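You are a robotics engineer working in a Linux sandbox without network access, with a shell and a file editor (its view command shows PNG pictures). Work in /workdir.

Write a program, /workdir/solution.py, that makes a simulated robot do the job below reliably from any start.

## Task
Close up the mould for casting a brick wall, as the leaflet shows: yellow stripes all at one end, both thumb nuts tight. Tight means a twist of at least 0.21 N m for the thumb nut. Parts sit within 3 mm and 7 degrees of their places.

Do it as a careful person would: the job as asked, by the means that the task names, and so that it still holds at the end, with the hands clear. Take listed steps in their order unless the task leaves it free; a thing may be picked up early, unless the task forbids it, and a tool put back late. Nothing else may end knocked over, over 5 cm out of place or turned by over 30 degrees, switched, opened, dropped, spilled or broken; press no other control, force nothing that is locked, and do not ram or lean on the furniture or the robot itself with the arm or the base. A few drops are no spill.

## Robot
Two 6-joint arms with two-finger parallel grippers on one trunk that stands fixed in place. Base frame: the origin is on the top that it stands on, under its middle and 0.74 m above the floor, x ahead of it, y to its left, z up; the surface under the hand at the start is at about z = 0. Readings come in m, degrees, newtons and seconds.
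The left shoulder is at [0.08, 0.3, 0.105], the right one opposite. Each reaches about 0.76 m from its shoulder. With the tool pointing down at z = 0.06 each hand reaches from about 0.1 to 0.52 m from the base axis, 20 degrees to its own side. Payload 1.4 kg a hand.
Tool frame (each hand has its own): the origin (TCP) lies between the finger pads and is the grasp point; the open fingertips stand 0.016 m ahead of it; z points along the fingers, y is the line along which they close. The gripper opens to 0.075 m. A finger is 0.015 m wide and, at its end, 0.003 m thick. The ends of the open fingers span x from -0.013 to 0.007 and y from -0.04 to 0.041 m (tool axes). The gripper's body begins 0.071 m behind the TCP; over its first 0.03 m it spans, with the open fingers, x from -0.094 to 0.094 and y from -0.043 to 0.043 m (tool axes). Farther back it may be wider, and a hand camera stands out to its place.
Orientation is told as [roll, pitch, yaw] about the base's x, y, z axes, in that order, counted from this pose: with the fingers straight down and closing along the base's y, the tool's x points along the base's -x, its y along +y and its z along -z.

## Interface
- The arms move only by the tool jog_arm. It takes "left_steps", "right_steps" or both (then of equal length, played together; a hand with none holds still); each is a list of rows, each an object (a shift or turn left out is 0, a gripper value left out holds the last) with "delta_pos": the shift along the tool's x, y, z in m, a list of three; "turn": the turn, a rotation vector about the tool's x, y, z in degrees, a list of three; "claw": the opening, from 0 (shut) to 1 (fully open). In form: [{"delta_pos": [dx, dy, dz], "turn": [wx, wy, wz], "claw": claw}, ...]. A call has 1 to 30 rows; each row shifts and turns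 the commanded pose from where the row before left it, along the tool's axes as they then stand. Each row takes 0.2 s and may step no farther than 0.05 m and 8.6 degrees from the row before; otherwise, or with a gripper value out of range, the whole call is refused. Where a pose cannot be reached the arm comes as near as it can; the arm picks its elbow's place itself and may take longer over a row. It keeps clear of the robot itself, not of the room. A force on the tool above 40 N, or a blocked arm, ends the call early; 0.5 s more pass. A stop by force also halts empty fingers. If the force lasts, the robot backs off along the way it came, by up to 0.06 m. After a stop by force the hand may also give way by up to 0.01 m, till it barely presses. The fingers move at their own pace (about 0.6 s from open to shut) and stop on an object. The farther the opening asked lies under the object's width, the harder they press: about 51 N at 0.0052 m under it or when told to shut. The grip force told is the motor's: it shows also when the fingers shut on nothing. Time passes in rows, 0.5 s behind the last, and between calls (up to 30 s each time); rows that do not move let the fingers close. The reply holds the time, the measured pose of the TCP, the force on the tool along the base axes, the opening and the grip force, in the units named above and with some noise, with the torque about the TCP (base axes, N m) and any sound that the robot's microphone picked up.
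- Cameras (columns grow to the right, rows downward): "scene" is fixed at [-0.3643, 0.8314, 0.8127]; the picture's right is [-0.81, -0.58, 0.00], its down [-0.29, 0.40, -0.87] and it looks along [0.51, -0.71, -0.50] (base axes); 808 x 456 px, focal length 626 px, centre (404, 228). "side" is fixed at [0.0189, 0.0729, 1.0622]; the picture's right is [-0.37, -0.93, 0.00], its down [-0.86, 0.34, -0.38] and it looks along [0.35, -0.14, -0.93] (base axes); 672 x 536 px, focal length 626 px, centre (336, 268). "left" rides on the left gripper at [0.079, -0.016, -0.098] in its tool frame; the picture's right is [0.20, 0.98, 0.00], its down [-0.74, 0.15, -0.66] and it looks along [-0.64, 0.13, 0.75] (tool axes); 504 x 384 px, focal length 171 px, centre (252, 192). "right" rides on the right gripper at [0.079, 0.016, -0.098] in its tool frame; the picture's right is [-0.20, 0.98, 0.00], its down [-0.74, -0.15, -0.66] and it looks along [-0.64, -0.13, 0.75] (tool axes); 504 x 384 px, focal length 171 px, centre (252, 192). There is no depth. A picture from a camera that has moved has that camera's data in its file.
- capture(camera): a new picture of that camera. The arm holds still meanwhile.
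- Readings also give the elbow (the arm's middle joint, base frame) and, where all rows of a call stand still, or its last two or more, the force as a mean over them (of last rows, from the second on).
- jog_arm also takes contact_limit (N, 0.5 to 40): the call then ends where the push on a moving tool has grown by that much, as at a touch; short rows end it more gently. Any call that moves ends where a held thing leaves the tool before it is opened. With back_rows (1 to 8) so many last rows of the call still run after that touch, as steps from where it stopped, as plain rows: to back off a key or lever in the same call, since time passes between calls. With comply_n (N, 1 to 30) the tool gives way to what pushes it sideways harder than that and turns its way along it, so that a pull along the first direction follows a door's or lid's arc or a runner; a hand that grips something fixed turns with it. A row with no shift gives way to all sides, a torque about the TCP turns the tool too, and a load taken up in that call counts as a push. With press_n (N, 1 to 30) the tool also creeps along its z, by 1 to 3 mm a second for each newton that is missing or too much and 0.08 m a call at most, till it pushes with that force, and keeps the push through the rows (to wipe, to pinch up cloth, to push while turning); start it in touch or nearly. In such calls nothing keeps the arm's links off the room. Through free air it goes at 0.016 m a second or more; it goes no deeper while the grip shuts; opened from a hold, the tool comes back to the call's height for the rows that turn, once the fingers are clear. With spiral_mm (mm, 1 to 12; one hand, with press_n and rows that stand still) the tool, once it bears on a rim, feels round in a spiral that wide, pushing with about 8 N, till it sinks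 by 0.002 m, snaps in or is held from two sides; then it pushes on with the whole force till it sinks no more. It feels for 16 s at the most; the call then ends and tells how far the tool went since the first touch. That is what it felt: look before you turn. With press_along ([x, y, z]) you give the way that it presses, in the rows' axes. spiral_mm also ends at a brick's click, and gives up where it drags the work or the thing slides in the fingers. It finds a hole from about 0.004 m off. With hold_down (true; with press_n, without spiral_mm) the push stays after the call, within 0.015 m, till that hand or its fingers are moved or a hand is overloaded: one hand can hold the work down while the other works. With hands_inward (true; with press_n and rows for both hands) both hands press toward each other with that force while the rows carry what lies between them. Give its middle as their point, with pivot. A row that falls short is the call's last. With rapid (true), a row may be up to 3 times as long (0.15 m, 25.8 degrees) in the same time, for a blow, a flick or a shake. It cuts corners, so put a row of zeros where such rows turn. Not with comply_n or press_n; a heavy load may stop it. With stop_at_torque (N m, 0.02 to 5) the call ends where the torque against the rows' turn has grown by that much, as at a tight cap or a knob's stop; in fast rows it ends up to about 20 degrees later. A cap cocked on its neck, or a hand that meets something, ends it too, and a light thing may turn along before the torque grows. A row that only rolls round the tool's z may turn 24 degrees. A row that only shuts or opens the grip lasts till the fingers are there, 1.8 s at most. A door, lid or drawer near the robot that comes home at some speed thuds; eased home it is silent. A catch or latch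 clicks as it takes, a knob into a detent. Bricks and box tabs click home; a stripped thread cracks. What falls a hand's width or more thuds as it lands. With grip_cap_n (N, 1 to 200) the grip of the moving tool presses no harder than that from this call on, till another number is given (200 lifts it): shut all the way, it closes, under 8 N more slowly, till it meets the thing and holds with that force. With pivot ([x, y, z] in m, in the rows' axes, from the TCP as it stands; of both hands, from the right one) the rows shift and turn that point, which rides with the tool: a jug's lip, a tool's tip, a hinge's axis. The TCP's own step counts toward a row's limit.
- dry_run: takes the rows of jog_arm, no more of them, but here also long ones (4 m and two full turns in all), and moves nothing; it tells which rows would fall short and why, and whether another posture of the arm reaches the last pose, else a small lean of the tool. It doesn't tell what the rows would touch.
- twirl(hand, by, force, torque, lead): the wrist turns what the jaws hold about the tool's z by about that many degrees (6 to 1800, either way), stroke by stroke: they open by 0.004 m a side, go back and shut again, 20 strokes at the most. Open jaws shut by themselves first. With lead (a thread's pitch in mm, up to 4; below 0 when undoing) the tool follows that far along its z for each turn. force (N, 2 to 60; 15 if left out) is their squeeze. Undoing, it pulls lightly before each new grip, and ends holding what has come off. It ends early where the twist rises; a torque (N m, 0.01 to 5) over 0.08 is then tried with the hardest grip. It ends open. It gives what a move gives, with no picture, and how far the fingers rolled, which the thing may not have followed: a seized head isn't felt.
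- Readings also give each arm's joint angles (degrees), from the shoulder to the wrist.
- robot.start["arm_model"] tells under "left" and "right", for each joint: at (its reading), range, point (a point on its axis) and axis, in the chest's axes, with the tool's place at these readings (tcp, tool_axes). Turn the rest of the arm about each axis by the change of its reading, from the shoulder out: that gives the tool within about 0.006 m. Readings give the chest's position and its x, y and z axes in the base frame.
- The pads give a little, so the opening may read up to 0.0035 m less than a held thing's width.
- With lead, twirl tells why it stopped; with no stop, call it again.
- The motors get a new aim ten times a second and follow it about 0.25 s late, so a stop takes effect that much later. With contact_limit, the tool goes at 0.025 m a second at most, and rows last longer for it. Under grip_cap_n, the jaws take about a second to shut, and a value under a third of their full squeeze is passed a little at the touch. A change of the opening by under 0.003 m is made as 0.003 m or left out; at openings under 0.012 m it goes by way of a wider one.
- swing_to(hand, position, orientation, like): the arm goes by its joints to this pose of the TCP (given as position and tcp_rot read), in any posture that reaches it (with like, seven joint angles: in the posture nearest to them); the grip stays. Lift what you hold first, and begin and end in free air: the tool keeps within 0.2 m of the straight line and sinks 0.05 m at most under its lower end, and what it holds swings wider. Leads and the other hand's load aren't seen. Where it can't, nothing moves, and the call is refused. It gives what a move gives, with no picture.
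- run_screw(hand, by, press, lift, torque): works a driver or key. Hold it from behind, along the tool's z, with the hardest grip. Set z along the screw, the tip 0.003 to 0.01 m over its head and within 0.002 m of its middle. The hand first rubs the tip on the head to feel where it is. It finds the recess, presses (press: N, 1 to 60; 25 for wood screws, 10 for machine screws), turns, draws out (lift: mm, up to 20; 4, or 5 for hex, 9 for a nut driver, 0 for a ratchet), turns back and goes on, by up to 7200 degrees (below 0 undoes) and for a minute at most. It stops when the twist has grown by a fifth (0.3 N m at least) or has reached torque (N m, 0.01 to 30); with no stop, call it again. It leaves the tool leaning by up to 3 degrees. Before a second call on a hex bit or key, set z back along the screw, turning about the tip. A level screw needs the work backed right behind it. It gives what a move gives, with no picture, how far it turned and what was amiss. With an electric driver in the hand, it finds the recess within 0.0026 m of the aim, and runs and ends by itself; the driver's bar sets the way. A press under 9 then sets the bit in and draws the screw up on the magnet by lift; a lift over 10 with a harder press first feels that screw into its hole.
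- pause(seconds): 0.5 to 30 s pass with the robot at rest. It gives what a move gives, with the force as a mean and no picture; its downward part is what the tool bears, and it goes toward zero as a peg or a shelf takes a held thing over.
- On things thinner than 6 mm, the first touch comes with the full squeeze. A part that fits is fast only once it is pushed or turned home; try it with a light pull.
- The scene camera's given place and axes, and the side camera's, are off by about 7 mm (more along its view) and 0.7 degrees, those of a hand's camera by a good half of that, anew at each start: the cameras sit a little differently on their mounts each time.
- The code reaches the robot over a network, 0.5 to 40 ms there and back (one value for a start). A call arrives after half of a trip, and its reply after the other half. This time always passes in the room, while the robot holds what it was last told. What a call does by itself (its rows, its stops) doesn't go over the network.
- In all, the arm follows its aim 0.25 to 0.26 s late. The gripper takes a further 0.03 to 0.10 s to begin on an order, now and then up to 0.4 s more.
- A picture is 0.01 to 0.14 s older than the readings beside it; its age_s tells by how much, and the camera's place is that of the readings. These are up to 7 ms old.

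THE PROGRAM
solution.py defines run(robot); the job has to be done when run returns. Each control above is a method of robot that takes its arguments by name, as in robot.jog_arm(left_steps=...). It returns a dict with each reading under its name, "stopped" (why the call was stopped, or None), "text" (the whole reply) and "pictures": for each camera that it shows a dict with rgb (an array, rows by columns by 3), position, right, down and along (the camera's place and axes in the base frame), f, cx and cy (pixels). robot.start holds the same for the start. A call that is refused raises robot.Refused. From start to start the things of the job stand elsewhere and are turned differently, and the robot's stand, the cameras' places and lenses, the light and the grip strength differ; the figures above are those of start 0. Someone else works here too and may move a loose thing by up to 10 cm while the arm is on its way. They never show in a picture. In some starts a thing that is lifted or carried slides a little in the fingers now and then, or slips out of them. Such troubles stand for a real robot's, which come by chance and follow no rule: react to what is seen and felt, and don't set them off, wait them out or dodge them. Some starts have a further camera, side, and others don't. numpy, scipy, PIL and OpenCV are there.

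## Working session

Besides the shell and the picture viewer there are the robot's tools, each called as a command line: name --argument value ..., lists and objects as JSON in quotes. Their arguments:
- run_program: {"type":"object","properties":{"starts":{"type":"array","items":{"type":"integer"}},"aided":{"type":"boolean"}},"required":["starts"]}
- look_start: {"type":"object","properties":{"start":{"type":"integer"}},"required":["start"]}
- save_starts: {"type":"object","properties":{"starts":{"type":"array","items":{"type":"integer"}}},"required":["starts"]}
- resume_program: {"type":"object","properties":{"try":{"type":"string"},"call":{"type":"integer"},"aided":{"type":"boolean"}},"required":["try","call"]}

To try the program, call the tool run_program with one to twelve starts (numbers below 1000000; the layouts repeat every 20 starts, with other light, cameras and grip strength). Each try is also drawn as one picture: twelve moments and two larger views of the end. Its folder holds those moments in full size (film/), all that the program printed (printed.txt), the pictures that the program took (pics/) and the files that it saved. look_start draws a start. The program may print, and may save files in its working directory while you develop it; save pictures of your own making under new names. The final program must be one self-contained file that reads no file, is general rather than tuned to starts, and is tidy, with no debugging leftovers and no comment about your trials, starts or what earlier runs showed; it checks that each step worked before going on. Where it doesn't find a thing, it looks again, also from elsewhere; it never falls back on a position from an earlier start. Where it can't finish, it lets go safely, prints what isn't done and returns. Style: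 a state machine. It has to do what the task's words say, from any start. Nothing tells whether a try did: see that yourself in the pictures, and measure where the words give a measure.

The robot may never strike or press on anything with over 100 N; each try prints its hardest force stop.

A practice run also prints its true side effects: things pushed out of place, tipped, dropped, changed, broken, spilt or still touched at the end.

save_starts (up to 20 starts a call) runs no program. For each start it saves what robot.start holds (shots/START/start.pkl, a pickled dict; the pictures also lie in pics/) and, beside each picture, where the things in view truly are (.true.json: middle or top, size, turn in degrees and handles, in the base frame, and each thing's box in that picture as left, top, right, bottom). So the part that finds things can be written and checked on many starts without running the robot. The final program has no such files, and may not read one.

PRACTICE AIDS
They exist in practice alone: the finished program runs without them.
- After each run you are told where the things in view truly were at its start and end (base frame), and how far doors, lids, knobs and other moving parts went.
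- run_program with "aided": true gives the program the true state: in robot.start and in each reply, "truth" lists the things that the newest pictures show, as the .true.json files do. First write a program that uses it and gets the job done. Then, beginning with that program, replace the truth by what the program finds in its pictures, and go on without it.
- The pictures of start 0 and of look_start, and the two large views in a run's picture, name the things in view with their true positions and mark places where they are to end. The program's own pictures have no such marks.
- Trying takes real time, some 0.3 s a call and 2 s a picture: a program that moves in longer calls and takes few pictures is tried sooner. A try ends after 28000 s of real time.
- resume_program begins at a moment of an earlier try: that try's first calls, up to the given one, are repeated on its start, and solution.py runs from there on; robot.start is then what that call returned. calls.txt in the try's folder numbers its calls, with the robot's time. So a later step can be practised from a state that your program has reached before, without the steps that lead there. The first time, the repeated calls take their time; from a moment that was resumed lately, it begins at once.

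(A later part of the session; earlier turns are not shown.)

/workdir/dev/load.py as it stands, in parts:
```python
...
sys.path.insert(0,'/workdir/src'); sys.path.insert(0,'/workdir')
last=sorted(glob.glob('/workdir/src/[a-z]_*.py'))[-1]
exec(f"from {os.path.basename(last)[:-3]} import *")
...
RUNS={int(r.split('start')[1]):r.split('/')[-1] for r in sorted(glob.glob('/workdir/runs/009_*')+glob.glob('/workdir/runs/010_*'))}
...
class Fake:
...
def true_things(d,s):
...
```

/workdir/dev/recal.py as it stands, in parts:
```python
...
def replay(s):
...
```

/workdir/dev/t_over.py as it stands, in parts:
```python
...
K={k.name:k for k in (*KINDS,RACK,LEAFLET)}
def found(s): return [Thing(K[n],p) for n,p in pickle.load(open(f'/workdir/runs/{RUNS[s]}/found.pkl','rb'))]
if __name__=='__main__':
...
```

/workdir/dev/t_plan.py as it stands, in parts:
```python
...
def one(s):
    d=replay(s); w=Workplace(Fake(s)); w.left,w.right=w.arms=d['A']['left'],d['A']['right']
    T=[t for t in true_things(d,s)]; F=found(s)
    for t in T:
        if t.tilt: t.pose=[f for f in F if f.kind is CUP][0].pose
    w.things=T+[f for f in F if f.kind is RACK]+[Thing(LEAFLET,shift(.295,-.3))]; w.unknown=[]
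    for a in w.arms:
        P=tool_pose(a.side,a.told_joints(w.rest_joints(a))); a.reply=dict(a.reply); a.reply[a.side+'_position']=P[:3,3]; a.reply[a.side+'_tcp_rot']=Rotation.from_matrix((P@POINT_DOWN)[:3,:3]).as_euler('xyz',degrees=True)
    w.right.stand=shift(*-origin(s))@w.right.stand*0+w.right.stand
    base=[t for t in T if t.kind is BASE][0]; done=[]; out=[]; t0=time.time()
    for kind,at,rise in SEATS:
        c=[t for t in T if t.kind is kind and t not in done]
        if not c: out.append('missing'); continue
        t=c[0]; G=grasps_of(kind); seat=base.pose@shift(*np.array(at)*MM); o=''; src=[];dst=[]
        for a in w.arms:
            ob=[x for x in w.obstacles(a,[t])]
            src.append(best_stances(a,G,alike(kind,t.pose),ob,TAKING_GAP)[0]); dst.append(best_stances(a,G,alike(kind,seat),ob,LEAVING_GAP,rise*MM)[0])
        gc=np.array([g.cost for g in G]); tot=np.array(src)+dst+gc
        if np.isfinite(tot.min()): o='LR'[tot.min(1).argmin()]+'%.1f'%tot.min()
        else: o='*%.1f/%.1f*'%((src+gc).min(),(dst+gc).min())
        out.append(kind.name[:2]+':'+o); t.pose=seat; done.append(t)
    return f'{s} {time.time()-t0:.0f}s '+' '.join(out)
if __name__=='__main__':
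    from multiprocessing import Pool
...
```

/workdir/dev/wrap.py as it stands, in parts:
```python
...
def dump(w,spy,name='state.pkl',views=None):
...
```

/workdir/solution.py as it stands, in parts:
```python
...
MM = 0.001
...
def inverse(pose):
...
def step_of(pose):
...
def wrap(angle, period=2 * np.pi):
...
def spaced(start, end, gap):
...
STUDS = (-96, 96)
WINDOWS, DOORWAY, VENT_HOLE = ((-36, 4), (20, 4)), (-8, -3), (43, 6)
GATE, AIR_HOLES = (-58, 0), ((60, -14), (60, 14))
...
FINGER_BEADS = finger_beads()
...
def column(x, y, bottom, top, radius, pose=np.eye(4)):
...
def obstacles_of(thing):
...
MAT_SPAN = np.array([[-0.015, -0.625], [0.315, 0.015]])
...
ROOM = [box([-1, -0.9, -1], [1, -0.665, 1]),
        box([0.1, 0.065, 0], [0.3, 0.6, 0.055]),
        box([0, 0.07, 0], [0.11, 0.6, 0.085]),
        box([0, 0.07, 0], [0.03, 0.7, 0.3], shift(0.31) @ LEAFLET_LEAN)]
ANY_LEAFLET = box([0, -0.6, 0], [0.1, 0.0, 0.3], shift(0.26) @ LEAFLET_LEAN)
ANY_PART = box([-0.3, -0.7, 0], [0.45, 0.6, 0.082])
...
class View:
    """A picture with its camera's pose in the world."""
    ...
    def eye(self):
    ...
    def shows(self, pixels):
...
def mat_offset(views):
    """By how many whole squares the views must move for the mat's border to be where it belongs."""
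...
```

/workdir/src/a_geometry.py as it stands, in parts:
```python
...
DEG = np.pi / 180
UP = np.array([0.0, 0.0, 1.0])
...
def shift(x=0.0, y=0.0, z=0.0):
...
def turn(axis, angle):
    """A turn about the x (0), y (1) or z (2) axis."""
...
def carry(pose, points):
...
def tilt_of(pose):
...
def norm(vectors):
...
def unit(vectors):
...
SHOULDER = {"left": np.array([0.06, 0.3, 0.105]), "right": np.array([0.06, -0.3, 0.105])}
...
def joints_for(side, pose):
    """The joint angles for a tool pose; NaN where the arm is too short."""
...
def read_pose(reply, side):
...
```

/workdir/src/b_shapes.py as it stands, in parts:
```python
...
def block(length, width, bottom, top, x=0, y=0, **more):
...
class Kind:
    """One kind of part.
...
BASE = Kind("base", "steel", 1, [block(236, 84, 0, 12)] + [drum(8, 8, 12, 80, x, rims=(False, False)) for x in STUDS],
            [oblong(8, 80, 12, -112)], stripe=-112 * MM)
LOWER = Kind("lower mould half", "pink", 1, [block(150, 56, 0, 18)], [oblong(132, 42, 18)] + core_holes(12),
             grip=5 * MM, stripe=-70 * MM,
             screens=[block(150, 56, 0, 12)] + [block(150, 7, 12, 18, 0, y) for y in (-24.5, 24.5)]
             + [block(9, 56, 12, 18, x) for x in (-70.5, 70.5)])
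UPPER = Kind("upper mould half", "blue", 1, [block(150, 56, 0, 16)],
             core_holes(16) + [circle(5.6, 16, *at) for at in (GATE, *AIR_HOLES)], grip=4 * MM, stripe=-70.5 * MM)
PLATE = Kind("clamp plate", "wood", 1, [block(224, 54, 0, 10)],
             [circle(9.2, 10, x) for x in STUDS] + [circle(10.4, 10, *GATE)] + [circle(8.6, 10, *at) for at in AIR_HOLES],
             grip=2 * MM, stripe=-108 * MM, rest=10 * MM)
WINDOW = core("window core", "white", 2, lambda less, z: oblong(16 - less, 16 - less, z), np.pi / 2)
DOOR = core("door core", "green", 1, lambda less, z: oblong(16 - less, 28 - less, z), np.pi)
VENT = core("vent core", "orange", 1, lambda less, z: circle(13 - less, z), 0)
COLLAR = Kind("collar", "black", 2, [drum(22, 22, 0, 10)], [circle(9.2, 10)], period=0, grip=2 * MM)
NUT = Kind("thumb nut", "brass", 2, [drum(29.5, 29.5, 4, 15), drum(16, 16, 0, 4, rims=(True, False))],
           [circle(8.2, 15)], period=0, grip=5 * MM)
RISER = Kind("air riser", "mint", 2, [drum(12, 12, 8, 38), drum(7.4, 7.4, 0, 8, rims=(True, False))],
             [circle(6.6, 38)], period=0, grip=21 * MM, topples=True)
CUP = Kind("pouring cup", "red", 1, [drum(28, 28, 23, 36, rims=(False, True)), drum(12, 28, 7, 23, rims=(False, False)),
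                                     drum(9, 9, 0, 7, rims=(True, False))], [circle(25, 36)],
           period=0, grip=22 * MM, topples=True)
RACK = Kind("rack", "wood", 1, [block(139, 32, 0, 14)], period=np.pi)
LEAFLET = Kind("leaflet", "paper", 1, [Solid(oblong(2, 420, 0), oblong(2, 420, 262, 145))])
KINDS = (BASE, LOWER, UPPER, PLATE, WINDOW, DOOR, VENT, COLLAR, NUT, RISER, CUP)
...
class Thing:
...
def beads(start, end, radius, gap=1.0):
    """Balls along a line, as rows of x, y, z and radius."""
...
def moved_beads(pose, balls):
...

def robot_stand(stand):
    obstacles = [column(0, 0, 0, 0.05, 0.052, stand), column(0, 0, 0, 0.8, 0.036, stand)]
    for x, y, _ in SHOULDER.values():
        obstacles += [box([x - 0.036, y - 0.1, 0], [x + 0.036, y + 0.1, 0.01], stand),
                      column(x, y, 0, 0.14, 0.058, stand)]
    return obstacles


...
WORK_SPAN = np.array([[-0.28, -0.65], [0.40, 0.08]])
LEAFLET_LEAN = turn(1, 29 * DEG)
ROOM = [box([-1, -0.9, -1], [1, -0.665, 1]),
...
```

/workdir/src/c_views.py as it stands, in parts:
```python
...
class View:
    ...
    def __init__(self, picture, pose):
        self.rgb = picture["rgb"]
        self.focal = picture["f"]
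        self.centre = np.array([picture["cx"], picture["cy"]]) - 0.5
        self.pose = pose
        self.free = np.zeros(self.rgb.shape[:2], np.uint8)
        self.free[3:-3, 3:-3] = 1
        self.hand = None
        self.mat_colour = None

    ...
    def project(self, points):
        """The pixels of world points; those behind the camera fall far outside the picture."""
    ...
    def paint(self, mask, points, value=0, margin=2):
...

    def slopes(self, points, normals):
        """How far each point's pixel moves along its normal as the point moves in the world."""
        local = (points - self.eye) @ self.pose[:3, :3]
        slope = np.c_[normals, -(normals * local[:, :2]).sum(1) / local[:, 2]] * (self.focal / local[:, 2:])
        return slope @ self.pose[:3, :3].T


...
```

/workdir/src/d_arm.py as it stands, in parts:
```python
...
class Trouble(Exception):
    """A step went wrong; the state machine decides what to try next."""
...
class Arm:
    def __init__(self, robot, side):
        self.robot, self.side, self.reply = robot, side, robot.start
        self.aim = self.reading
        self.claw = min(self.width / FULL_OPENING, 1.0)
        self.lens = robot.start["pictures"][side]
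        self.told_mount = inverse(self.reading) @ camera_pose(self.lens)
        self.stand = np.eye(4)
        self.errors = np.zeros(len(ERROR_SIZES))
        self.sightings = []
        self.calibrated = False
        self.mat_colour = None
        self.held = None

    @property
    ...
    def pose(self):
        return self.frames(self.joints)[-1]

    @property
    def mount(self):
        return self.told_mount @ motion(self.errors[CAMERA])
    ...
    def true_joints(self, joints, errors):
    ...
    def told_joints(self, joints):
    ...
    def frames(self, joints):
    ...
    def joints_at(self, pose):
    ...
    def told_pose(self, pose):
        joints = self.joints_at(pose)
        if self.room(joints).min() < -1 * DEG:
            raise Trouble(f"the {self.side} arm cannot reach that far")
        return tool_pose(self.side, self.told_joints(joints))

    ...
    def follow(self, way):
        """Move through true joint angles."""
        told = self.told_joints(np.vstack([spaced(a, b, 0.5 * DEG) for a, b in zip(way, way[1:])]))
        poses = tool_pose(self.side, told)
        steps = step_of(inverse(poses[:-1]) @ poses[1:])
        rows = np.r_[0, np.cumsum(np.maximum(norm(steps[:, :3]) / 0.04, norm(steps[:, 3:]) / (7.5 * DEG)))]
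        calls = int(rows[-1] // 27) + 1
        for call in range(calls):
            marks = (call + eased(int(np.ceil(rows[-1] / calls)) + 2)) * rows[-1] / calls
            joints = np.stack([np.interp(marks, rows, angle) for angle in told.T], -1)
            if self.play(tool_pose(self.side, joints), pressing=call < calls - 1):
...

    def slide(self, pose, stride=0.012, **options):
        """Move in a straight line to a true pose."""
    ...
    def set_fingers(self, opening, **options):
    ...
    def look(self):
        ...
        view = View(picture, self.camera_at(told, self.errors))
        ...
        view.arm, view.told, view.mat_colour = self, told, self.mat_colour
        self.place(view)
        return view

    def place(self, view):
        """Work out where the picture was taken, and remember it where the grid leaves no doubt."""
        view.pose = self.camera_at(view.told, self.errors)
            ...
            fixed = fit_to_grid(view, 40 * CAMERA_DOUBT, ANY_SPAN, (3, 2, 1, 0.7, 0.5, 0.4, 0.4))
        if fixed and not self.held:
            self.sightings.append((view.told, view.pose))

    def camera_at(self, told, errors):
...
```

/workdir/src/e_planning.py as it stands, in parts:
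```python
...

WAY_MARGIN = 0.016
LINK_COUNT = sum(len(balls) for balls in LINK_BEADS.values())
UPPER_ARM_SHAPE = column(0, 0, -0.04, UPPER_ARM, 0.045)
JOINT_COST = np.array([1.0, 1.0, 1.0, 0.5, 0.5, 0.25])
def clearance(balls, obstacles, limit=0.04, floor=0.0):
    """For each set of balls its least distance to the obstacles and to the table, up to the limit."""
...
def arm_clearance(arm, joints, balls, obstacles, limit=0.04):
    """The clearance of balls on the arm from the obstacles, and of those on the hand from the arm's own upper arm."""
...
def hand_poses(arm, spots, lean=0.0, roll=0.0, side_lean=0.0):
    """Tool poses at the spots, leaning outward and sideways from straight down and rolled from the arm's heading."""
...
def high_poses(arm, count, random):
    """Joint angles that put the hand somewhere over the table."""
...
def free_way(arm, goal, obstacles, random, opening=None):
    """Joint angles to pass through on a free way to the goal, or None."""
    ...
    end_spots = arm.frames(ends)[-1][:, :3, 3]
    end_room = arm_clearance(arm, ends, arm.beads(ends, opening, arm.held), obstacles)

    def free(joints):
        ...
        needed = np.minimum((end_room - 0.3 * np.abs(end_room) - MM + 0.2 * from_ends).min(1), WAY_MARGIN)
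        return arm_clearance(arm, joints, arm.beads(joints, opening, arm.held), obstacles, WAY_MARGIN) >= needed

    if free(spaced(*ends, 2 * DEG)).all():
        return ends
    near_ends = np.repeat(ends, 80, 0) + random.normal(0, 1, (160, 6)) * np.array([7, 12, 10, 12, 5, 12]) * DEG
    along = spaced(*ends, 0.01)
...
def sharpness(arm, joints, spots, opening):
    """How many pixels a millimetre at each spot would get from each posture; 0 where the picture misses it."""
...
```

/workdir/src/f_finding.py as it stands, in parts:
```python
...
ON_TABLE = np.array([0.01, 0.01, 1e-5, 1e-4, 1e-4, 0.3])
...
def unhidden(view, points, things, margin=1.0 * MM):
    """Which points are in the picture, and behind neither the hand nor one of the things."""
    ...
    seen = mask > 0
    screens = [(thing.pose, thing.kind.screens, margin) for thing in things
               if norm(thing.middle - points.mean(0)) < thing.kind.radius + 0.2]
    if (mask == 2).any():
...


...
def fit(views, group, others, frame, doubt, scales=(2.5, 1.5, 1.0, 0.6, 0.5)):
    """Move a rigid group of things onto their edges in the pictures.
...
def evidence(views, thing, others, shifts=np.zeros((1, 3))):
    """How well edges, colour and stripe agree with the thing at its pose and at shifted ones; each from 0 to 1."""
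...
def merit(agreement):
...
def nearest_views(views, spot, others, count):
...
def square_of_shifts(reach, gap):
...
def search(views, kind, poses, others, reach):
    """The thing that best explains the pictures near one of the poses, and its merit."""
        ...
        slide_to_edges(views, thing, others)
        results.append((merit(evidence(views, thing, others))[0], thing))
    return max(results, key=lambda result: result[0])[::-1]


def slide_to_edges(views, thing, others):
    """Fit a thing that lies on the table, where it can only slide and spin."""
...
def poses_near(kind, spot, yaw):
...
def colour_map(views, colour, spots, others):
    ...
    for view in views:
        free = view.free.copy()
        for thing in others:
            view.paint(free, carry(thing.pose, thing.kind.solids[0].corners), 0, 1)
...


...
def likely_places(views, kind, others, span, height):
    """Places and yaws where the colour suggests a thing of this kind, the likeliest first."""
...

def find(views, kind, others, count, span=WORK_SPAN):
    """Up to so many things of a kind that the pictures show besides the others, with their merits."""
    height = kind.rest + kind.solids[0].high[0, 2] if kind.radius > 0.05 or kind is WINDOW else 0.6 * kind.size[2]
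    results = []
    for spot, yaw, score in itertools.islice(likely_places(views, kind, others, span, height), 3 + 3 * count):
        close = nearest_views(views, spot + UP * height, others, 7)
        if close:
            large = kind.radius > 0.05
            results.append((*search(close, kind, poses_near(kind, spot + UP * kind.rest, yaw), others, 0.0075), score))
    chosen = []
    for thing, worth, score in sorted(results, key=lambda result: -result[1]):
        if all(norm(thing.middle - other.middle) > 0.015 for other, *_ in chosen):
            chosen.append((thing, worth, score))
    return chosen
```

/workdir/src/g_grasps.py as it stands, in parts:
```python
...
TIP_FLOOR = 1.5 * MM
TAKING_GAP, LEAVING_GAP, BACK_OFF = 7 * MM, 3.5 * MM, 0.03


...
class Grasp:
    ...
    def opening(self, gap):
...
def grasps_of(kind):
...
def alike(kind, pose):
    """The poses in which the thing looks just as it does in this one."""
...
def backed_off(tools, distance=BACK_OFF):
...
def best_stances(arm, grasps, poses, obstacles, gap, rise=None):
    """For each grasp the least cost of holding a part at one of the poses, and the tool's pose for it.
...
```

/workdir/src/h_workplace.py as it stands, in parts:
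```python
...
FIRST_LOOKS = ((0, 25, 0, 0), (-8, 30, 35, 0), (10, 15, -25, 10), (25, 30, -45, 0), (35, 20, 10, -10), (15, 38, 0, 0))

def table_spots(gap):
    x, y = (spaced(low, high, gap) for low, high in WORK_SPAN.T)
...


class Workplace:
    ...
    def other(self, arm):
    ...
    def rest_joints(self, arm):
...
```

View /workdir/v/a.png

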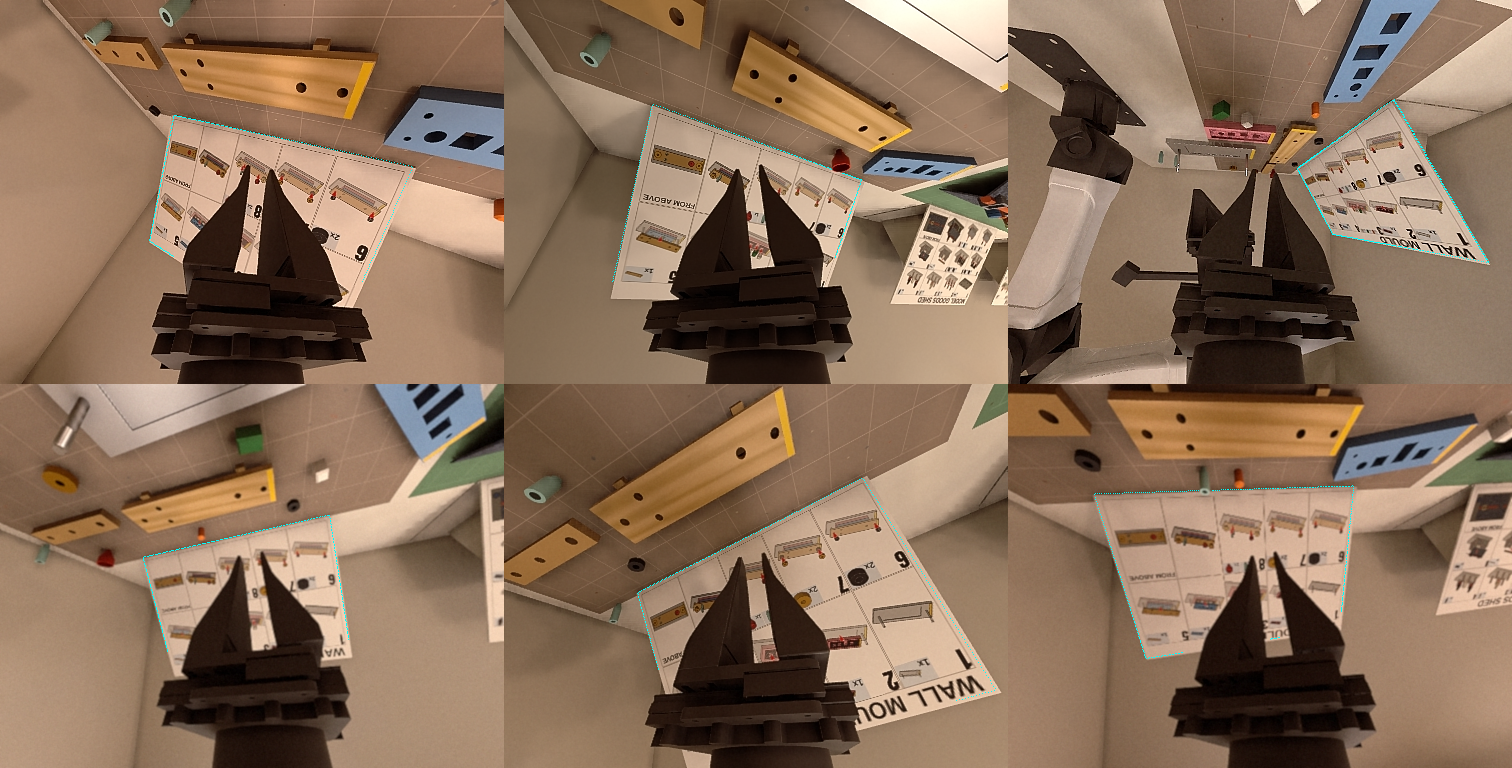

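```bash
cd /workdir; python3 - <<'E'
import re
def sub(f,a,b,n=1):
    s=open(f).read(); assert a in s,(f,a); open(f,'w').write(s.replace(a,b,n))
sub('src/b_shapes.py','''LEAFLET = Kind(''','''RESTS = Kind("plate rests", "wood", 1, [block(14, 76, 0, 10, x) for x in (-80, 80)])
LEAFLET = Kind(''')
sub('src/c_views.py','''        self.hand = None
        self.mat_colour''','''        self.robot = np.zeros_like(self.free)
        self.hand = None
        self.mat_colour''')
sub('src/c_views.py','''    def slopes(self''','''    def add_robot(self, balls):
        """Mark the pixels that balls on the robot's body cover."""
        directions = unit(np.array(list(itertools.product((-1, 0, 1), repeat=3)), float))
        for ball in balls[self.project(balls[:, :3])[1] > balls[:, 3] + 0.01]:
            self.paint(self.robot, ball[:3] + directions * ball[3], 1)

    def slopes(self''')
sub('src/f_finding.py','''        free = view.free.copy()
''','''        free = view.free * (1 - view.robot)
''')
sub('src/f_finding.py','''    screens = [(thing.pose, thing.kind.screens, margin) for thing in things
               if norm(thing.middle - points.mean(0)) < thing.kind.radius + 0.2]''','''    screens = [(thing.pose, thing.kind.screens, margin) for thing in things
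               if (norm(thing.middle - points) < thing.kind.radius + 0.15).any()]''')
s=open('src/f_finding.py').read()
s=s[:s.index('def find(views')]+'''def find(views, kind, others, count, span=WORK_SPAN):
    """The likeliest things of a kind that the pictures show besides the others, each with its merit."""
    height = kind.rest + kind.solids[0].high[0, 2] if kind.radius > 0.05 or kind is WINDOW else 0.6 * kind.size[2]
    results = []
    for spot, yaw, score in itertools.islice(likely_places(views, kind, others, span, height), 2 + 2 * count):
        close = nearest_views(views, spot + UP * height, others, 7)
        if close:
            thing, worth = search(close, kind, poses_near(kind, spot + UP * kind.rest, yaw), others, 0.0075)
            results.append((thing, worth + 0.3 * min(score, 0.5)))
    chosen = []
    for thing, worth in sorted(results, key=lambda result: -result[1]):
        if all(norm(thing.middle - other.middle) > 0.015 for other in [*others, *(other for other, _ in chosen)]):
            chosen.append((thing, worth))
    return chosen


def find_leaflet(views, others):
    """The leaflet stands along the far edge of the mat."""
    views = sorted(views, key=lambda view: -unhidden(view, carry(LEAFLET_PLACE, LEAFLET.edges[::10, :3]), []).sum())[:12]
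    shifts, trials = square_of_shifts(0.03, 0.002) * [1, 1.6, 0], []
    for pose in LEAFLET_PLACE @ turn(2, np.arange(-5, 6) * DEG):
        edges = evidence(views, Thing(LEAFLET, pose), others, shifts)[0]
        trials.append((edges.max(), Thing(LEAFLET, shift(*shifts[edges.argmax()]) @ pose)))
    worth, leaflet = max(trials, key=lambda trial: trial[0])
    slide_to_edges(views, leaflet, others)
    return leaflet if worth > 0.3 else None
'''
s=s.replace('''        results.append((merit(evidence(views, thing, others))[0], thing))''','''        results.append((merit(evidence(views, thing, others))[0] - 0.06 * (tilt_of(pose) > 0.1), thing))''')
open('src/f_finding.py','w').write(s)
sub('src/b_shapes.py','LEAFLET_LEAN = turn(1, 29 * DEG)','LEAFLET_PLACE, LEAFLET_LEAN = shift(0.3, -0.3), turn(1, 29 * DEG)')
sub('src/b_shapes.py','''def robot_stand(stand):''','''STAND_BEADS = np.vstack([beads([0, 0, 0], [0, 0, 0.6], 0.045)]
                        + [beads([x, y, 0], [x, y, 0.2], 0.055) for x, y, _ in SHOULDER.values()]
                        + [beads([x, y - 0.07, -0.02], [x, y + 0.07, -0.02], 0.042, 0.5) for x, y, _ in SHOULDER.values()])


def robot_stand(stand):''')
E
cat > dev/t_find.py <<'E'
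from recal import *
from multiprocessing import Pool
def bodies(d,s):
    w=Workplace(Fake(s)); w.left,w.right=w.arms=d['A']['left'],d['A']['right']
    home=read_pose(Fake(s).start,'right'); a=w.right
    stand=shift(*(a.frames(a.true_joints(joints_for('right',home),a.errors))[-1]-home)[:2,3])
    for v in d['V']:
        a=v.arm; o=w.other(a)
        v.add_robot(np.vstack([a.beads(a.true_joints(v.told,a.errors),.015)[-LINK_COUNT:],o.beads(w.rest_joints(o),.015)[::2],moved_beads(stand,STAND_BEADS)]))
    return w
def one(s):
    d=replay(s); V=d['V']; T=true_things(d,s); known=[]; out=[]; t0=time.time(); res=[]; bodies(d,s)
    known.append(find_leaflet(V,[])); assert known[0]
    for kind in (LOWER,UPPER,PLATE,RACK,BASE,CUP,DOOR,VENT,NUT,RISER,COLLAR,WINDOW):
        R=find(V,kind,known,kind.count); o=''
        for i,(t,m) in enumerate(R[:kind.count+1]):
            c=[u for u in T if u.kind is kind]; e=min([norm((u.middle-t.middle)[:2]) for u in c]+[9])*1000
            o+=f"{'|' if i==kind.count else ''}{m*100:.0f}"+('' if (e<2)==(i<kind.count) or kind is RACK else f'!{e:.0f}')+('L' if tilt_of(t.pose)>.1 and i<kind.count else '')+' '
        known+=[r[0] for r in R[:kind.count]]; out.append(kind.name[:2].upper()+o)
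    pickle.dump([(t.kind.name,t.pose) for t in known],open(f'/workdir/runs/{RUNS[s]}/found.pkl','wb'))
    return f"{s} {time.time()-t0:.0f}s "+''.join(out)
if __name__=='__main__':
    cv2.setNumThreads(1)
    for r in Pool(2).imap(one,[int(a) for a in sys.argv[1:]] or sorted(RUNS)): print(r,flush=True)
E
export OMP_NUM_THREADS=1 OPENBLAS_NUM_THREADS=1; cd dev; python3 t_find.py
```

```text
100 26s LO147 UP141 |73 CL149 RA107 |82 BA134 PO86 |56 DO103 |32 VE105 |53 TH114 91 AI99 93 |56 CO108 101 |49 WI81 75 |59 
101 26s LO148 UP152 |84 CL148 RA116 |87 BA146 PO114 |40 DO107 |44 VE119 |39 TH115 107 AI97 86 |54 CO118 112 |35 WI77 69 |63 
102 22s LO149 UP147 |61 CL149 RA113 |92 BA133 PO108 DO103 |38 VE118 |31 TH107 104 AI68 66 |66 CO110 110 |36 WI89 85 |32 
103 22s LO148 UP135 |76 CL150 RA117 |95 BA142 PO111 |53 DO101 |36 VE108 |23 TH119 115 AI98 79 |58 CO114 91 |59 WI70 67 |19 
104 25s LO146 UP135 |81 CL149 RA113 |85 BA143 PO109 |52 DO95 |42 VE116 |35 TH114 114 AI95 93 |57 CO112 109 |55 WI66 66 |49 
107 25s LO147 UP147 |78 CL149 RA111 |99 BA136 PO120 |40 DO97 |46 VE117 |33 TH114 97 AI100 72 |51 CO113 109 |36 WI87 67 |57 
108 24s LO146 |87 UP152 |82 CL150 RA106 |102 BA144 PO112 |48 DO98 |45 VE114 |56 TH114 102 AI91 87 |55 CO109 105 |60 WI78 63!463 |61!1 
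109 24s LO148 UP146 |79 CL150 RA110 |90 BA144 PO101L |44 DO100 |51 VE118 |39 TH110 101 AI91 83 |65 CO112 112 |33 WI83 76 |56 
110 26s LO147 UP148 |58 CL152 RA115 |95 BA135 PO121 |46 DO103 |31 VE101 |30 TH115 113 AI91 77 |51 CO117 115 |46 WI79 76 |35 
112 26s LO147 UP148 |79 CL149 RA112 |86 BA132 PO118 |44 DO103 |49 VE114 |31 TH118 115 AI99 98 |58 CO116 112 |28 WI85 82 |40 
113 25s LO151 UP142 |69 CL150 RA113 |82 BA142 PO108 |46 DO104 |45 VE117 |28 TH106 71 AI94 59 |58 CO112 90 |36 WI71 61 |41 
114 26s LO151 |89 UP151 CL150 RA119 |101 BA143 PO124 |42 DO105 |42 VE116 |33 TH117 114 AI107 100 |59 CO114 103 |64 WI77 71 |29 
116 22s LO148 UP152 |82 CL150 RA109 |94 BA138 PO127 |37 DO99 |50 VE107 |43 TH115 102 AI94 75 |59 CO116 98 |45 WI84 69 |46 
118 22s LO150 UP135 |81 CL153 RA115 |86 BA141 PO95 DO90 |43 VE100 |28 TH111 108 |12 AI93 77 |60 CO110 104 |52 WI75 57 |46 
119 21s LO153 UP119 |78 CL149 RA110 |89 BA143 PO113 DO96 |45 VE118 |39 TH106 104 AI90 89 |54 CO115 114 |46 WI71 69 |46 
```

```bash
cd /workdir; python3 - <<'E'
def sub(f,a,b,n=1):
    s=open(f).read(); assert a in s,(f,a); open(f,'w').write(s.replace(a,b,n))
f='src/d_arm.py'
sub(f,'''        self.held = None
''','''        self.correction = np.eye(4)
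        self.held = None
''')
sub(f,'''        return self.frames(self.joints)[-1]

    @property
    def mount''','''        return self.correction @ self.frames(self.joints)[-1]

    @property
    def load(self):
        """The held thing in the world."""
        return Thing(self.held.kind, self.pose @ self.held.pose)

    @property
    def mount''')
sub(f,'''        joints = self.joints_at(pose)
        if self.room''','''        joints = self.joints_at(inverse(self.correction) @ pose)
        if self.room''')
sub(f,'''        told = self.told_joints(np.vstack(''','''        self.correction = np.eye(4)
        told = self.told_joints(np.vstack(''')
sub(f,'''        self.place(view)
        return view
''','''        self.place(view)
        if self.calibrated:
            self.correction = view.pose @ inverse(self.camera_at(told, self.errors))
        return view
''')
sub(f,"        if fixed and not self.held:","        if fixed and not self.held and len(self.sightings) < 40:")
f='src/e_planning.py'
sub(f,'WAY_MARGIN = 0.016\n','WAY_MARGIN, WAY_HEIGHT = 0.016, 0.042\n')
sub(f,'''    end_room = arm_clearance(arm, ends, arm.beads(ends, opening, arm.held), obstacles)
''','''    end_balls = arm.beads(ends, opening, arm.held)
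    end_room, end_height = arm_clearance(arm, ends, end_balls, obstacles), clearance(end_balls, [], 1)
''')
sub(f,'''        return arm_clearance(arm, joints, arm.beads(joints, opening, arm.held), obstacles, WAY_MARGIN) >= needed

    if free(spaced(*ends, 2 * DEG)).all():
        return ends
''','''        height = np.minimum((end_height - 3 * MM + 0.2 * from_ends).min(1), WAY_HEIGHT)
        balls = arm.beads(joints, opening, arm.held)
        return (arm_clearance(arm, joints, balls, obstacles, WAY_MARGIN) >= needed) & (clearance(balls, [], 1) >= height)

    for lift in np.array([0, 3, 7, 12, 18, 25]) * DEG:
        raised = ends + (ends[::-1] - ends) * 0.04 + np.array([0, -1, 0, 0, 0, 0]) * lift
        way = np.vstack([ends[0], raised, ends[1]])
        steps = np.vstack([spaced(a, b, 2 * DEG) for a, b in zip(way, way[1:])])
        if arm.room(raised).min() > 0 and free(steps).all():
            return way
''')
sub('src/g_grasps.py','3.5 * MM, 0.03\n','3.5 * MM, 0.042\n')
f='src/h_workplace.py'
s=open(f).read()
s=s[:s.index('def table_spots')]+'''SEARCH_ORDER = (LOWER, UPPER, PLATE, RACK, BASE, CUP, DOOR, VENT, NUT, RISER, COLLAR, WINDOW)


def table_spots(span, gap):
    x, y = (spaced(low, high, gap) for low, high in span.T)
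    return np.stack(np.broadcast_arrays(x[:, None], y, 0), -1).reshape(-1, 3)


def span_round(spot, reach):
    return np.clip(spot[:2] + np.array([[-reach], [reach]]), *WORK_SPAN)


def sure_merit(kind):
    return 1.05 if kind.radius > 0.05 and kind is not RACK else 0.8


class Workplace:
    def __init__(self, robot):
        self.left, self.right = self.arms = Arm(robot, "left"), Arm(robot, "right")
        self.home = self.right.reading
        self.random = np.random.default_rng(0)
        self.things = []
        self.views = []
        self.unknown = [ANY_PART, ANY_LEAFLET]

    @property
    def stand(self):
        """The place of the robot's base, from where the right hand truly was at the start."""
        arm = self.right
        hand = arm.frames(arm.true_joints(joints_for(arm.side, self.home), arm.errors))[-1]
        return shift(*(hand - self.home)[:2, 3])

    def other(self, arm):
        return self.left if arm is self.right else self.right

    def of_kind(self, kind):
        return [thing for thing in self.things if thing.kind is kind]

    def besides(self, *things):
        return [thing for thing in self.things if thing not in things]

    def obstacles(self, arm, ignore=(), other_joints=None):
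        other = self.other(arm)
        joints = other.joints if other_joints is None else other_joints
        doubt = 0.005 if other.calibrated else 0.03
        balls = other.beads(joints, other.width)[2 * len(FINGER_BEADS):]
        tip = other.frames(joints)[-1][:3, 3]
        found = [column(x, y, z - r - doubt, z + r + doubt, r + doubt) for x, y, z, r in [*balls[::2], [*tip, 0.05]]]
        found += [obstacle for thing in self.besides(*ignore) for obstacle in obstacles_of(thing)]
        return ROOM + self.unknown + robot_stand(self.stand) + found

    def travel(self, arm, goal):
        """Move the arm to these joint angles by a free way; False if there is none."""
        way = free_way(arm, goal, self.obstacles(arm), self.random)
        if way is not None:
            arm.follow(way)
        return way is not None

    def look(self, arm):
        view, other = arm.look(), self.other(arm)
        view.add_robot(np.vstack([arm.beads(arm.joints, arm.width)[-LINK_COUNT:], moved_beads(self.stand, STAND_BEADS),
                                  other.beads(other.joints, other.width)[2 * len(FINGER_BEADS):]]))
        self.views = self.views[-59:] + [view]
        return view

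    def near_shoulder(self, arm, heading, out, height, *angles):
        spot = arm.shoulder * [1, 1, 0] + [out * np.cos(heading), out * np.sin(heading), height]
        return arm.joints_at(hand_poses(arm, spot, *angles))

    def rest_joints(self, arm):
        return self.near_shoulder(arm, (15 if arm is self.left else 0) * DEG, 0.17, 0.17)

    def rest(self, arm):
        goal = self.rest_joints(arm)
        if norm(arm.joints - goal) > 6 * DEG and not any(self.travel(arm, goal) for _ in range(3)):
            raise Trouble(f"the {arm.side} arm found no free way back")

    def find_mat(self):
        """Draw both hands in, then find where the robot stands by the mat."""
        arm = self.right
        for each in self.arms:
            each.follow([each.joints, self.rest_joints(each)])
            each.set_fingers(0.015)
        for heading, *angles in np.array(FIRST_LOOKS) * DEG:
            arm.follow([arm.joints, self.near_shoulder(arm, heading, 0.26, 0.17, *angles)])
            self.look(arm)
            if arm.sightings:
                arm.calibrate()
        if len(arm.sightings) < 3:
            raise Trouble("the work mat was not found")
        self.settle(arm)

    def settle(self, arm):
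        """Calibrate the arm and bring its pictures into line with the grid and the border of the mat."""
        arm.calibrate()
        views = [view for view in self.views if view.arm is arm]
        for view in views:
            view.pose = arm.camera_at(view.told, arm.errors)
        arm.stand = shift(*arm.errors[:2]) @ shift(*mat_offset(views)) @ arm.stand
        arm.errors[:2] = 0
        arm.sightings = []
        for view in views:
            arm.place(view)
        arm.calibrate()
        arm.mat_colour = np.median([view.mat_colour for view in views if view.mat_colour is not None], 0)
        for view in views:
            view.mat_colour = arm.mat_colour if view.mat_colour is None else view.mat_colour
        if not self.left.sightings:
            self.left.stand = self.stand

    def lookouts(self, arm, spots):
        """Free postures, how much room each leaves, and how well each shows each spot."""
        postures = high_poses(arm, 5000, self.random)
        room = arm_clearance(arm, postures, arm.beads(postures, arm.width), self.obstacles(arm))
        postures, room = postures[room > 0.018], room[room > 0.018]
        return postures, room, np.minimum(sharpness(arm, postures, spots, arm.width), 1.0) ** 2

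    def survey(self, arm, count, span=WORK_SPAN, earlier=()):
        """Look over a part of the table from the postures that show most of what has been seen least."""
        self.rest(self.other(arm))
        spots, views = table_spots(span, np.ptp(span, axis=0).max() / 28), []
        seen = np.zeros(len(spots))
        for view in earlier:
            seen += view.shows(view.project(spots)[0]) * (view.focal * MM / norm(spots - view.eye)) ** 2 / 2
        postures, room, shown = self.lookouts(arm, spots)
        on_mat = ((spots[:, :2] > MAT_SPAN[0]) & (spots[:, :2] < MAT_SPAN[1])).all(1) * (not arm.calibrated)
        for number in range(count):
            gain = (1 - np.exp(-2 * shown)) @ (np.exp(-2 * seen) + on_mat * (0.03 if number > 4 else 0.3))
            gain = gain / (1 + 0.25 * norm((postures - arm.joints) * JOINT_COST))
            gain *= room > (0.018 if len(arm.sightings) > 3 else 0.035)
            for best in np.argsort(-gain)[:5]:
                if gain[best] > 0 and self.travel(arm, postures[best]):
                    views.append(self.look(arm))
                    seen += shown[best]
                    room[norm(postures - postures[best]) < 30 * DEG] = 0
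                    break
            if arm.sightings and not arm.calibrated:
                arm.calibrate()
        return views

    def calibrate(self, arm, count):
        self.survey(arm, count, earlier=self.views)
        if len(arm.sightings) < 5:
            raise Trouble(f"the {arm.side} camera has seen too little of the mat")
        arm.calibrated = True
        self.settle(arm)

    def nearer_arm(self, spot):
        return min(self.arms, key=lambda arm: norm(arm.shoulder - spot) + 0.1 * (arm is self.left))

    def identify(self, kind, views, span=WORK_SPAN):
        """Add the missing things of this kind that the pictures show; doubtful ones get a closer look first."""
        for thing, worth in find(views, kind, self.things, kind.count - len(self.of_kind(kind)), span)[:3]:
            if len(self.of_kind(kind)) == kind.count or worth < 0.45:
                break
            if worth < sure_merit(kind):
                print("doubtful", kind.name, round(worth, 2), thing.middle * 1000)  # dbg
                close = self.survey(self.nearer_arm(thing.middle), 3, span_round(thing.middle, 0.012))
                thing, worth = (find(close, kind, self.things, 0, span_round(thing.middle, 0.03)) + [(None, 0)])[0]
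                print("  then", round(worth, 2))  # dbg
            if worth > 0.85 * sure_merit(kind):
                self.things.append(thing)
'''
open(f,'w').write(s)
E
cat > src/i_moves.py <<'E'
from h_workplace import *


# ---------------------------------------------------------------------------
# The steps of the leaflet, and planning one pick and place.
# ---------------------------------------------------------------------------

@dataclass(eq=False)
class Seat:
    """Where a part belongs on another, and how deep it sinks after meeting what guides it."""
    step: int
    kind: Kind
    on: Kind
    place: np.ndarray
    depth: float
    part: Thing = None
    troubles: int = 0


def leaflet_seats():
    rows = [(2, LOWER, BASE, (0, 0, 10), 2),
            (3, WINDOW, LOWER, (*WINDOWS[0], 9), 3), (3, VENT, LOWER, (*VENT_HOLE, 9), 3),
            (3, WINDOW, LOWER, (*WINDOWS[1], 9), 3), (3, DOOR, LOWER, (*DOORWAY, 9), 3),
            (4, UPPER, LOWER, (0, 0, 18), 16),
            (5, PLATE, BASE, (0, 0, 44), 36),
            *[(6, COLLAR, BASE, (x, 0, 54), 26) for x in STUDS],
            *[(7, NUT, BASE, (x, 0, 64), 16) for x in STUDS],
            *[(8, RISER, PLATE, (*at, 2), 8) for at in AIR_HOLES], (8, CUP, PLATE, (*GATE, 3), 7)]
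    return [Seat(step, kind, on, shift(*np.array(at) * MM), depth * MM) for step, kind, on, at, depth in rows]


@dataclass
class Move:
    """Which arm takes which part in which grasp, and where it puts it."""
    cost: float
    arm: Arm
    part: Thing
    grasp: Grasp
    taking: np.ndarray
    leaving: np.ndarray


def nearest_alike(kind, pose, wanted):
    """Of the poses in which the thing looks as it does in this one, the one least turned from the wanted one."""
    relative = inverse(pose) @ wanted
    yaw = np.arctan2(relative[1, 0] - relative[0, 1], relative[0, 0] + relative[1, 1])
    return pose @ turn(2, yaw - wrap(yaw, kind.period) if kind.period else yaw)


def stances(place, arm, part, pose, gap, rise=None):
    obstacles = place.obstacles(arm, [part], place.rest_joints(place.other(arm)))
    return best_stances(arm, grasps_of(part.kind), alike(part.kind, pose), obstacles, gap, rise)


def best_move(place, part, start, end, rise):
    """The least awkward way to bring the part from one pose to another in a single grasp."""
    grasps, moves = grasps_of(part.kind), []
    for arm in place.arms:
        taking_costs, taking = stances(place, arm, part, start, TAKING_GAP)
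        leaving_costs, leaving = stances(place, arm, part, end, LEAVING_GAP, rise)
        costs = taking_costs + leaving_costs + [grasp.cost for grasp in grasps] + 0.3 * (arm is place.left)
        best = costs.argmin()
        moves.append(Move(costs[best], arm, part, grasps[best], taking[best], leaving[best]))
    return min(moves, key=lambda move: move.cost)
E
cat > src/j_job.py <<'E'
from i_moves import *


# ---------------------------------------------------------------------------
# The job as a state machine: each state does one thing and returns the next.
# ---------------------------------------------------------------------------

IN_HAND = np.r_[0.7 * MM, 0.4 * MM, 0.4 * MM, 0.3 * DEG, 1.0 * DEG, 0.3 * DEG]


class Job:
    def __init__(self, robot):
        self.robot = robot
        self.place = Workplace(robot)
        self.seats = leaflet_seats()
        self.seat = self.move = None

    @property
    def arm(self):
        return self.move.arm

    @property
    def stack(self):
        return self.place.of_kind(BASE) + [seat.part for seat in self.seats if seat.part]

    def seat_pose(self, seat):
        return self.place.of_kind(seat.on)[0].pose @ seat.place

    def calibrate(self):
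        place = self.place
        place.find_mat()
        place.calibrate(place.right, 16)
        place.calibrate(place.left, 11)
        return self.identify

    def identify(self):
        place, views = self.place, list(self.place.views)
        leaflet = find_leaflet(views, [])
        if leaflet:
            place.things.append(leaflet)
            place.unknown = [ANY_PART]
        for kind in SEARCH_ORDER:
            place.identify(kind, views)
        print("missing", [kind.name for kind in SEARCH_ORDER if len(place.of_kind(kind)) < kind.count])  # dbg
        place.things.append(Thing(RESTS, shift(z=-PLATE.rest) @ place.of_kind(PLATE)[0].pose))
        place.unknown = []
        return self.choose

    def choose(self):
        place = self.place
        self.seat = seat = next((seat for seat in self.seats if not seat.part), None)
        if not seat:
            return None
        loose = [thing for thing in place.of_kind(seat.kind) if thing not in self.stack]
        end = self.seat_pose(seat)
        rise = max(seat.depth + 0.008, WAY_HEIGHT - end[2, 3])
        self.move = min((best_move(place, part, part.pose, end, rise) for part in loose), key=lambda move: move.cost)
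        print("==", seat.kind.name, self.arm.side, round(self.move.cost, 1), "lean", round(180 - tilt_of(self.move.grasp.pose) / DEG))  # dbg
        if np.isinf(self.move.cost):
            raise Trouble("no grasp")
        return self.approach

    def go(self, tool):
        if not any(self.place.travel(self.arm, self.arm.joints_at(tool)) for _ in range(2)):
            raise Trouble(f"the {self.arm.side} arm found no free way")

    def approach(self):
        place, move, arm, part = self.place, self.move, self.arm, self.move.part
        place.rest(place.other(arm))
        arm.set_fingers(move.grasp.opening(TAKING_GAP))
        self.go(backed_off(move.taking))
        view = place.look(arm)
        before = part.pose
        found, doubt = slide_to_edges([view], part, place.things)
        worth = merit(evidence([view], part, place.besides(part)))[0]
        note(view, "approach", [part], f"{found:.2f} {worth:.2f}", (part.pose - before)[:3, 3] * 1000)  # dbg
        move.taking = part.pose @ inverse(before) @ move.taking
        return self.grip

    def grip(self):
        place, move, arm, part = self.place, self.move, self.arm, self.move.part
        arm.slide(move.taking, 0.006, contact_limit=15)
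        print("  at grasp", step_of(inverse(move.taking) @ arm.pose) * ([1000] * 3 + [1 / DEG] * 3))  # dbg
        arm.set_fingers(0)
        view = place.look(arm)
        before = part.pose
        found, doubt = slide_to_edges([view], part, place.things)
        arm.held = Thing(part.kind, inverse(arm.pose) @ part.pose)
        note(view, "grip", [part], f"{found:.2f} w{arm.width * 1000:.1f}", (part.pose - before)[:3, 3] * 1000, arm.held.pose[:3, 3] * 1000)  # dbg
        place.things.remove(part)
        arm.slide(backed_off(arm.pose))
        return self.carry

    def aim_for(self, height):
        """The tool's pose that holds the load upright at a height over its seat."""
        arm, seat = self.arm, self.seat
        end = nearest_alike(seat.kind, self.seat_pose(seat), self.move.leaving @ arm.held.pose)
        return shift(z=height) @ end @ inverse(arm.held.pose)

    def carry(self):
        seat = self.seat
        self.go(self.aim_for(max(seat.depth + 0.008, WAY_HEIGHT - self.seat_pose(seat)[2, 3])))
        return self.align

    def sight(self):
        """Look at the load over its seat, and return where it is in the seat's frame."""
        arm, stack = self.arm, self.stack
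        view = self.place.look(arm)
        load, before = arm.load, stack[0].pose
        seen, _ = fit([view], stack, [load], before, ON_TABLE * [0.1, 0.1, 1, 1, 1, 0.02])
        found, doubt = fit([view], [load], stack, arm.pose, IN_HAND)
        change = step_of(inverse(arm.pose) @ load.pose @ inverse(arm.held.pose))  # dbg
        arm.held.pose = inverse(arm.pose) @ load.pose
        offset = step_of(inverse(nearest_alike(load.kind, self.seat_pose(self.seat), load.pose)) @ load.pose)
        note(view, "sight", [load, *stack], f"{seen:.2f} {found:.2f}", (stack[0].pose - before)[:2, 3] * 1000, change * MD, offset * MD)  # dbg
        return offset

    def align(self):
        arm, seat = self.arm, self.seat
        self.sight()
        for _ in range(4):
            arm.slide(self.aim_for(seat.depth + 3 * MM), 0.004)
            offset = self.sight()
            if norm(offset[:2]) + abs(offset[5]) * seat.kind.size[0] / 2 < 0.5 * MM:
                break
        return self.insert

    def insert(self):
        arm, seat = self.arm, self.seat
        for height in [*np.arange(seat.depth - 4 * MM, 0, -8 * MM), -2 * MM]:
            arm.slide(self.aim_for(height), 0.002, pressing=True)
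            left = (arm.load.pose - self.seat_pose(seat))[2, 3]
            print(f"  down {height * 1000:.0f}: {left * 1000:.1f}", arm.force)  # dbg
            if left > max(height, 0) + 2 * MM:
                break
        self.sight()
        return self.release

    def release(self):
        arm, move, seat = self.arm, self.move, self.seat
        move.part.pose = arm.load.pose
        arm.slide(arm.pose)
        arm.set_fingers(move.grasp.opening(LEAVING_GAP))
        arm.held = None
        arm.slide(backed_off(arm.pose), 0.008)
        self.place.things.append(move.part)
        view = self.place.look(arm)
        stack = self.stack
        move.part.pose = nearest_alike(seat.kind, self.seat_pose(seat), move.part.pose)
        fit([view], stack, [move.part], stack[0].pose, ON_TABLE * [0.1, 0.1, 1, 1, 1, 0.02])
        found, _ = slide_to_edges([view], move.part, stack)
        offset = step_of(inverse(nearest_alike(seat.kind, self.seat_pose(seat), move.part.pose)) @ move.part.pose)
        note(view, "released", [move.part, *stack], f"{found:.2f}", offset * MD)  # dbg
        seat.part = move.part
        return self.choose

    def work(self, state):
        while state:
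            checkpoint(self, state)  # dbg
            state = state()


def run(robot):
    job = Job(robot)
    job.work(job.calibrate)
E
cat > build.py <<'E'
import sys,glob,re
parts=[]
for f in sorted(glob.glob('/workdir/src/[a-z]_*.py')):
    s=re.sub(r'^from [a-z]_\w+ import \*\n','',open(f).read(),flags=re.M)
    if len(sys.argv)==1: s=re.sub(r'^.*# dbg\n','',s,flags=re.M)
    parts.append(s.strip('\n'))
for f in sys.argv[1:]:
    parts.append(f if '=' in f else open(f'/workdir/dev/{f}.py').read())
open('/workdir/solution.py','w').write('\n\n\n'.join(parts)+'\n')
E
cat > dev/wrap.py <<'E'
import pickle, time, traceback, os, sys, io, glob, builtins
np.set_printoptions(suppress=True,linewidth=200,precision=1,floatmode='fixed',sign='-')
MD=np.array([1000]*3+[1/DEG]*3)
RESUME=None; STOP=None; START=None; SHOW=0
LOG=open('log.txt','w',buffering=1) if os.path.basename(os.getcwd())!='dev' else sys.stdout
def print(*a): builtins.print(*a,file=LOG)
class Spy:
    def __init__(s, robot):
        s.robot=robot; s.start=robot.start; s.Refused=robot.Refused; s.n=0; s.t=0; s.truths=[]
    def __getattr__(s,name):
        f=getattr(s.robot,name)
        def call(**k):
            r=f(**k); s.n+=1; s.t=r.get('time_s',s.t)
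            if name=='capture':
                p=r['pictures'][k['camera']]; os.makedirs('im',exist_ok=True); p['path']=os.path.abspath(f'im/{s.n}.png'); cv2.imwrite(p['path'],p['rgb'])
                if r.get('truth'): s.truths.append((s.n,r['truth']))
            if r.get('stopped'): print('   [stop]',s.n,name,r['stopped'])
            for l in r['text'].split('\n'):
                if 'sound' in l.lower() or 'heard' in l.lower(): print('   [sound]',s.n,l)
            return r
        return call
_vi=View.__init__
def _init(s,p,pose): _vi(s,p,pose); s.path=p.get('path')
View.__init__=_init
def _get(s):
    d={k:v for k,v in s.__dict__.items() if k not in('rgb','logs','lines','gradient','grain','tints')}
    for k in('free','robot'): d[k]=cv2.imencode('.png',d[k])[1]
    return d
def _set(s,d):
    s.__dict__.update(d); s.rgb=cv2.imread(s.path)
    for k in('free','robot'): s.__dict__[k]=cv2.imdecode(d[k],0)
View.__getstate__=_get; View.__setstate__=_set
ALLK={k.name:k for k in globals().values() if isinstance(k,Kind)}
class Pk(pickle.Pickler):
    def persistent_id(s,o):
        if isinstance(o,Spy): return 'robot'
        if isinstance(o,Kind): return o.name
        if isinstance(o,type) and globals().get(o.__name__) is o and o.__name__[0].isupper() and o is not Rotation: return 'c:'+o.__name__
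        if isinstance(o,dict) and 'pictures' in o: return ('r',{k:v for k,v in o.items() if k not in('pictures','truth','text')})
        if isinstance(o,dict) and 'rgb' in o and 'cx' in o: return ('r',dict(o,rgb=None))
class Up(pickle.Unpickler):
    robot=None
    def persistent_load(s,i):
        if isinstance(i,tuple): return dict(i[1],rgb=np.zeros((384,504,3),np.uint8)) if 'rgb' in i[1] else i[1]
        return s.robot if i=='robot' else globals()[i[2:]] if i[:2]=='c:' else ALLK[i]
def save(o,name):
    with open(name,'wb') as f: Pk(f).dump(o)
def restore(name,robot=None):
    u=Up(open(name,'rb')); u.robot=robot; return u.load()
class Done(BaseException): pass
def checkpoint(job,state):
    os.makedirs('ck',exist_ok=True); n=job.robot.n
    save((job,state.__name__),f'ck/{n}.pkl'); print(f'[{n} {job.robot.t:.0f}s] {state.__name__}')
    if STOP and STOP(job,state.__name__): raise Done
def note(view,tag,things,*a):
    os.makedirs('nt',exist_ok=True); n=os.path.basename(view.path)[:-4]
    save((view,tag,things),f'nt/{n}.pkl'); print(' ',n,tag,*a)
def run(robot):
    robot=Spy(robot); t0=time.time()
    try:
        if RESUME:
            robot.n=RESUME[1]; job,name=restore(glob.glob(f'/workdir/runs/{RESUME[0]}*/ck/{RESUME[1]}.pkl')[0],robot)
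        else: job,name=Job(robot),'calibrate'
        if START: START(job)
        else: job.work(getattr(job,name))
    except Done: pass
    except Exception: print(traceback.format_exc()); builtins.print(traceback.format_exc()[-200:])
    pickle.dump(robot.truths,open('truths.pkl','wb'))
    print('END',robot.n,'calls',robot.t,'s; real',round(time.time()-t0))
E
python3 build.py wrap 'STOP=lambda j,s: s=="choose" and j.seats[1].part'; python3 -c "import ast;ast.parse(open('solution.py').read())"
```

```text
(no output)
```

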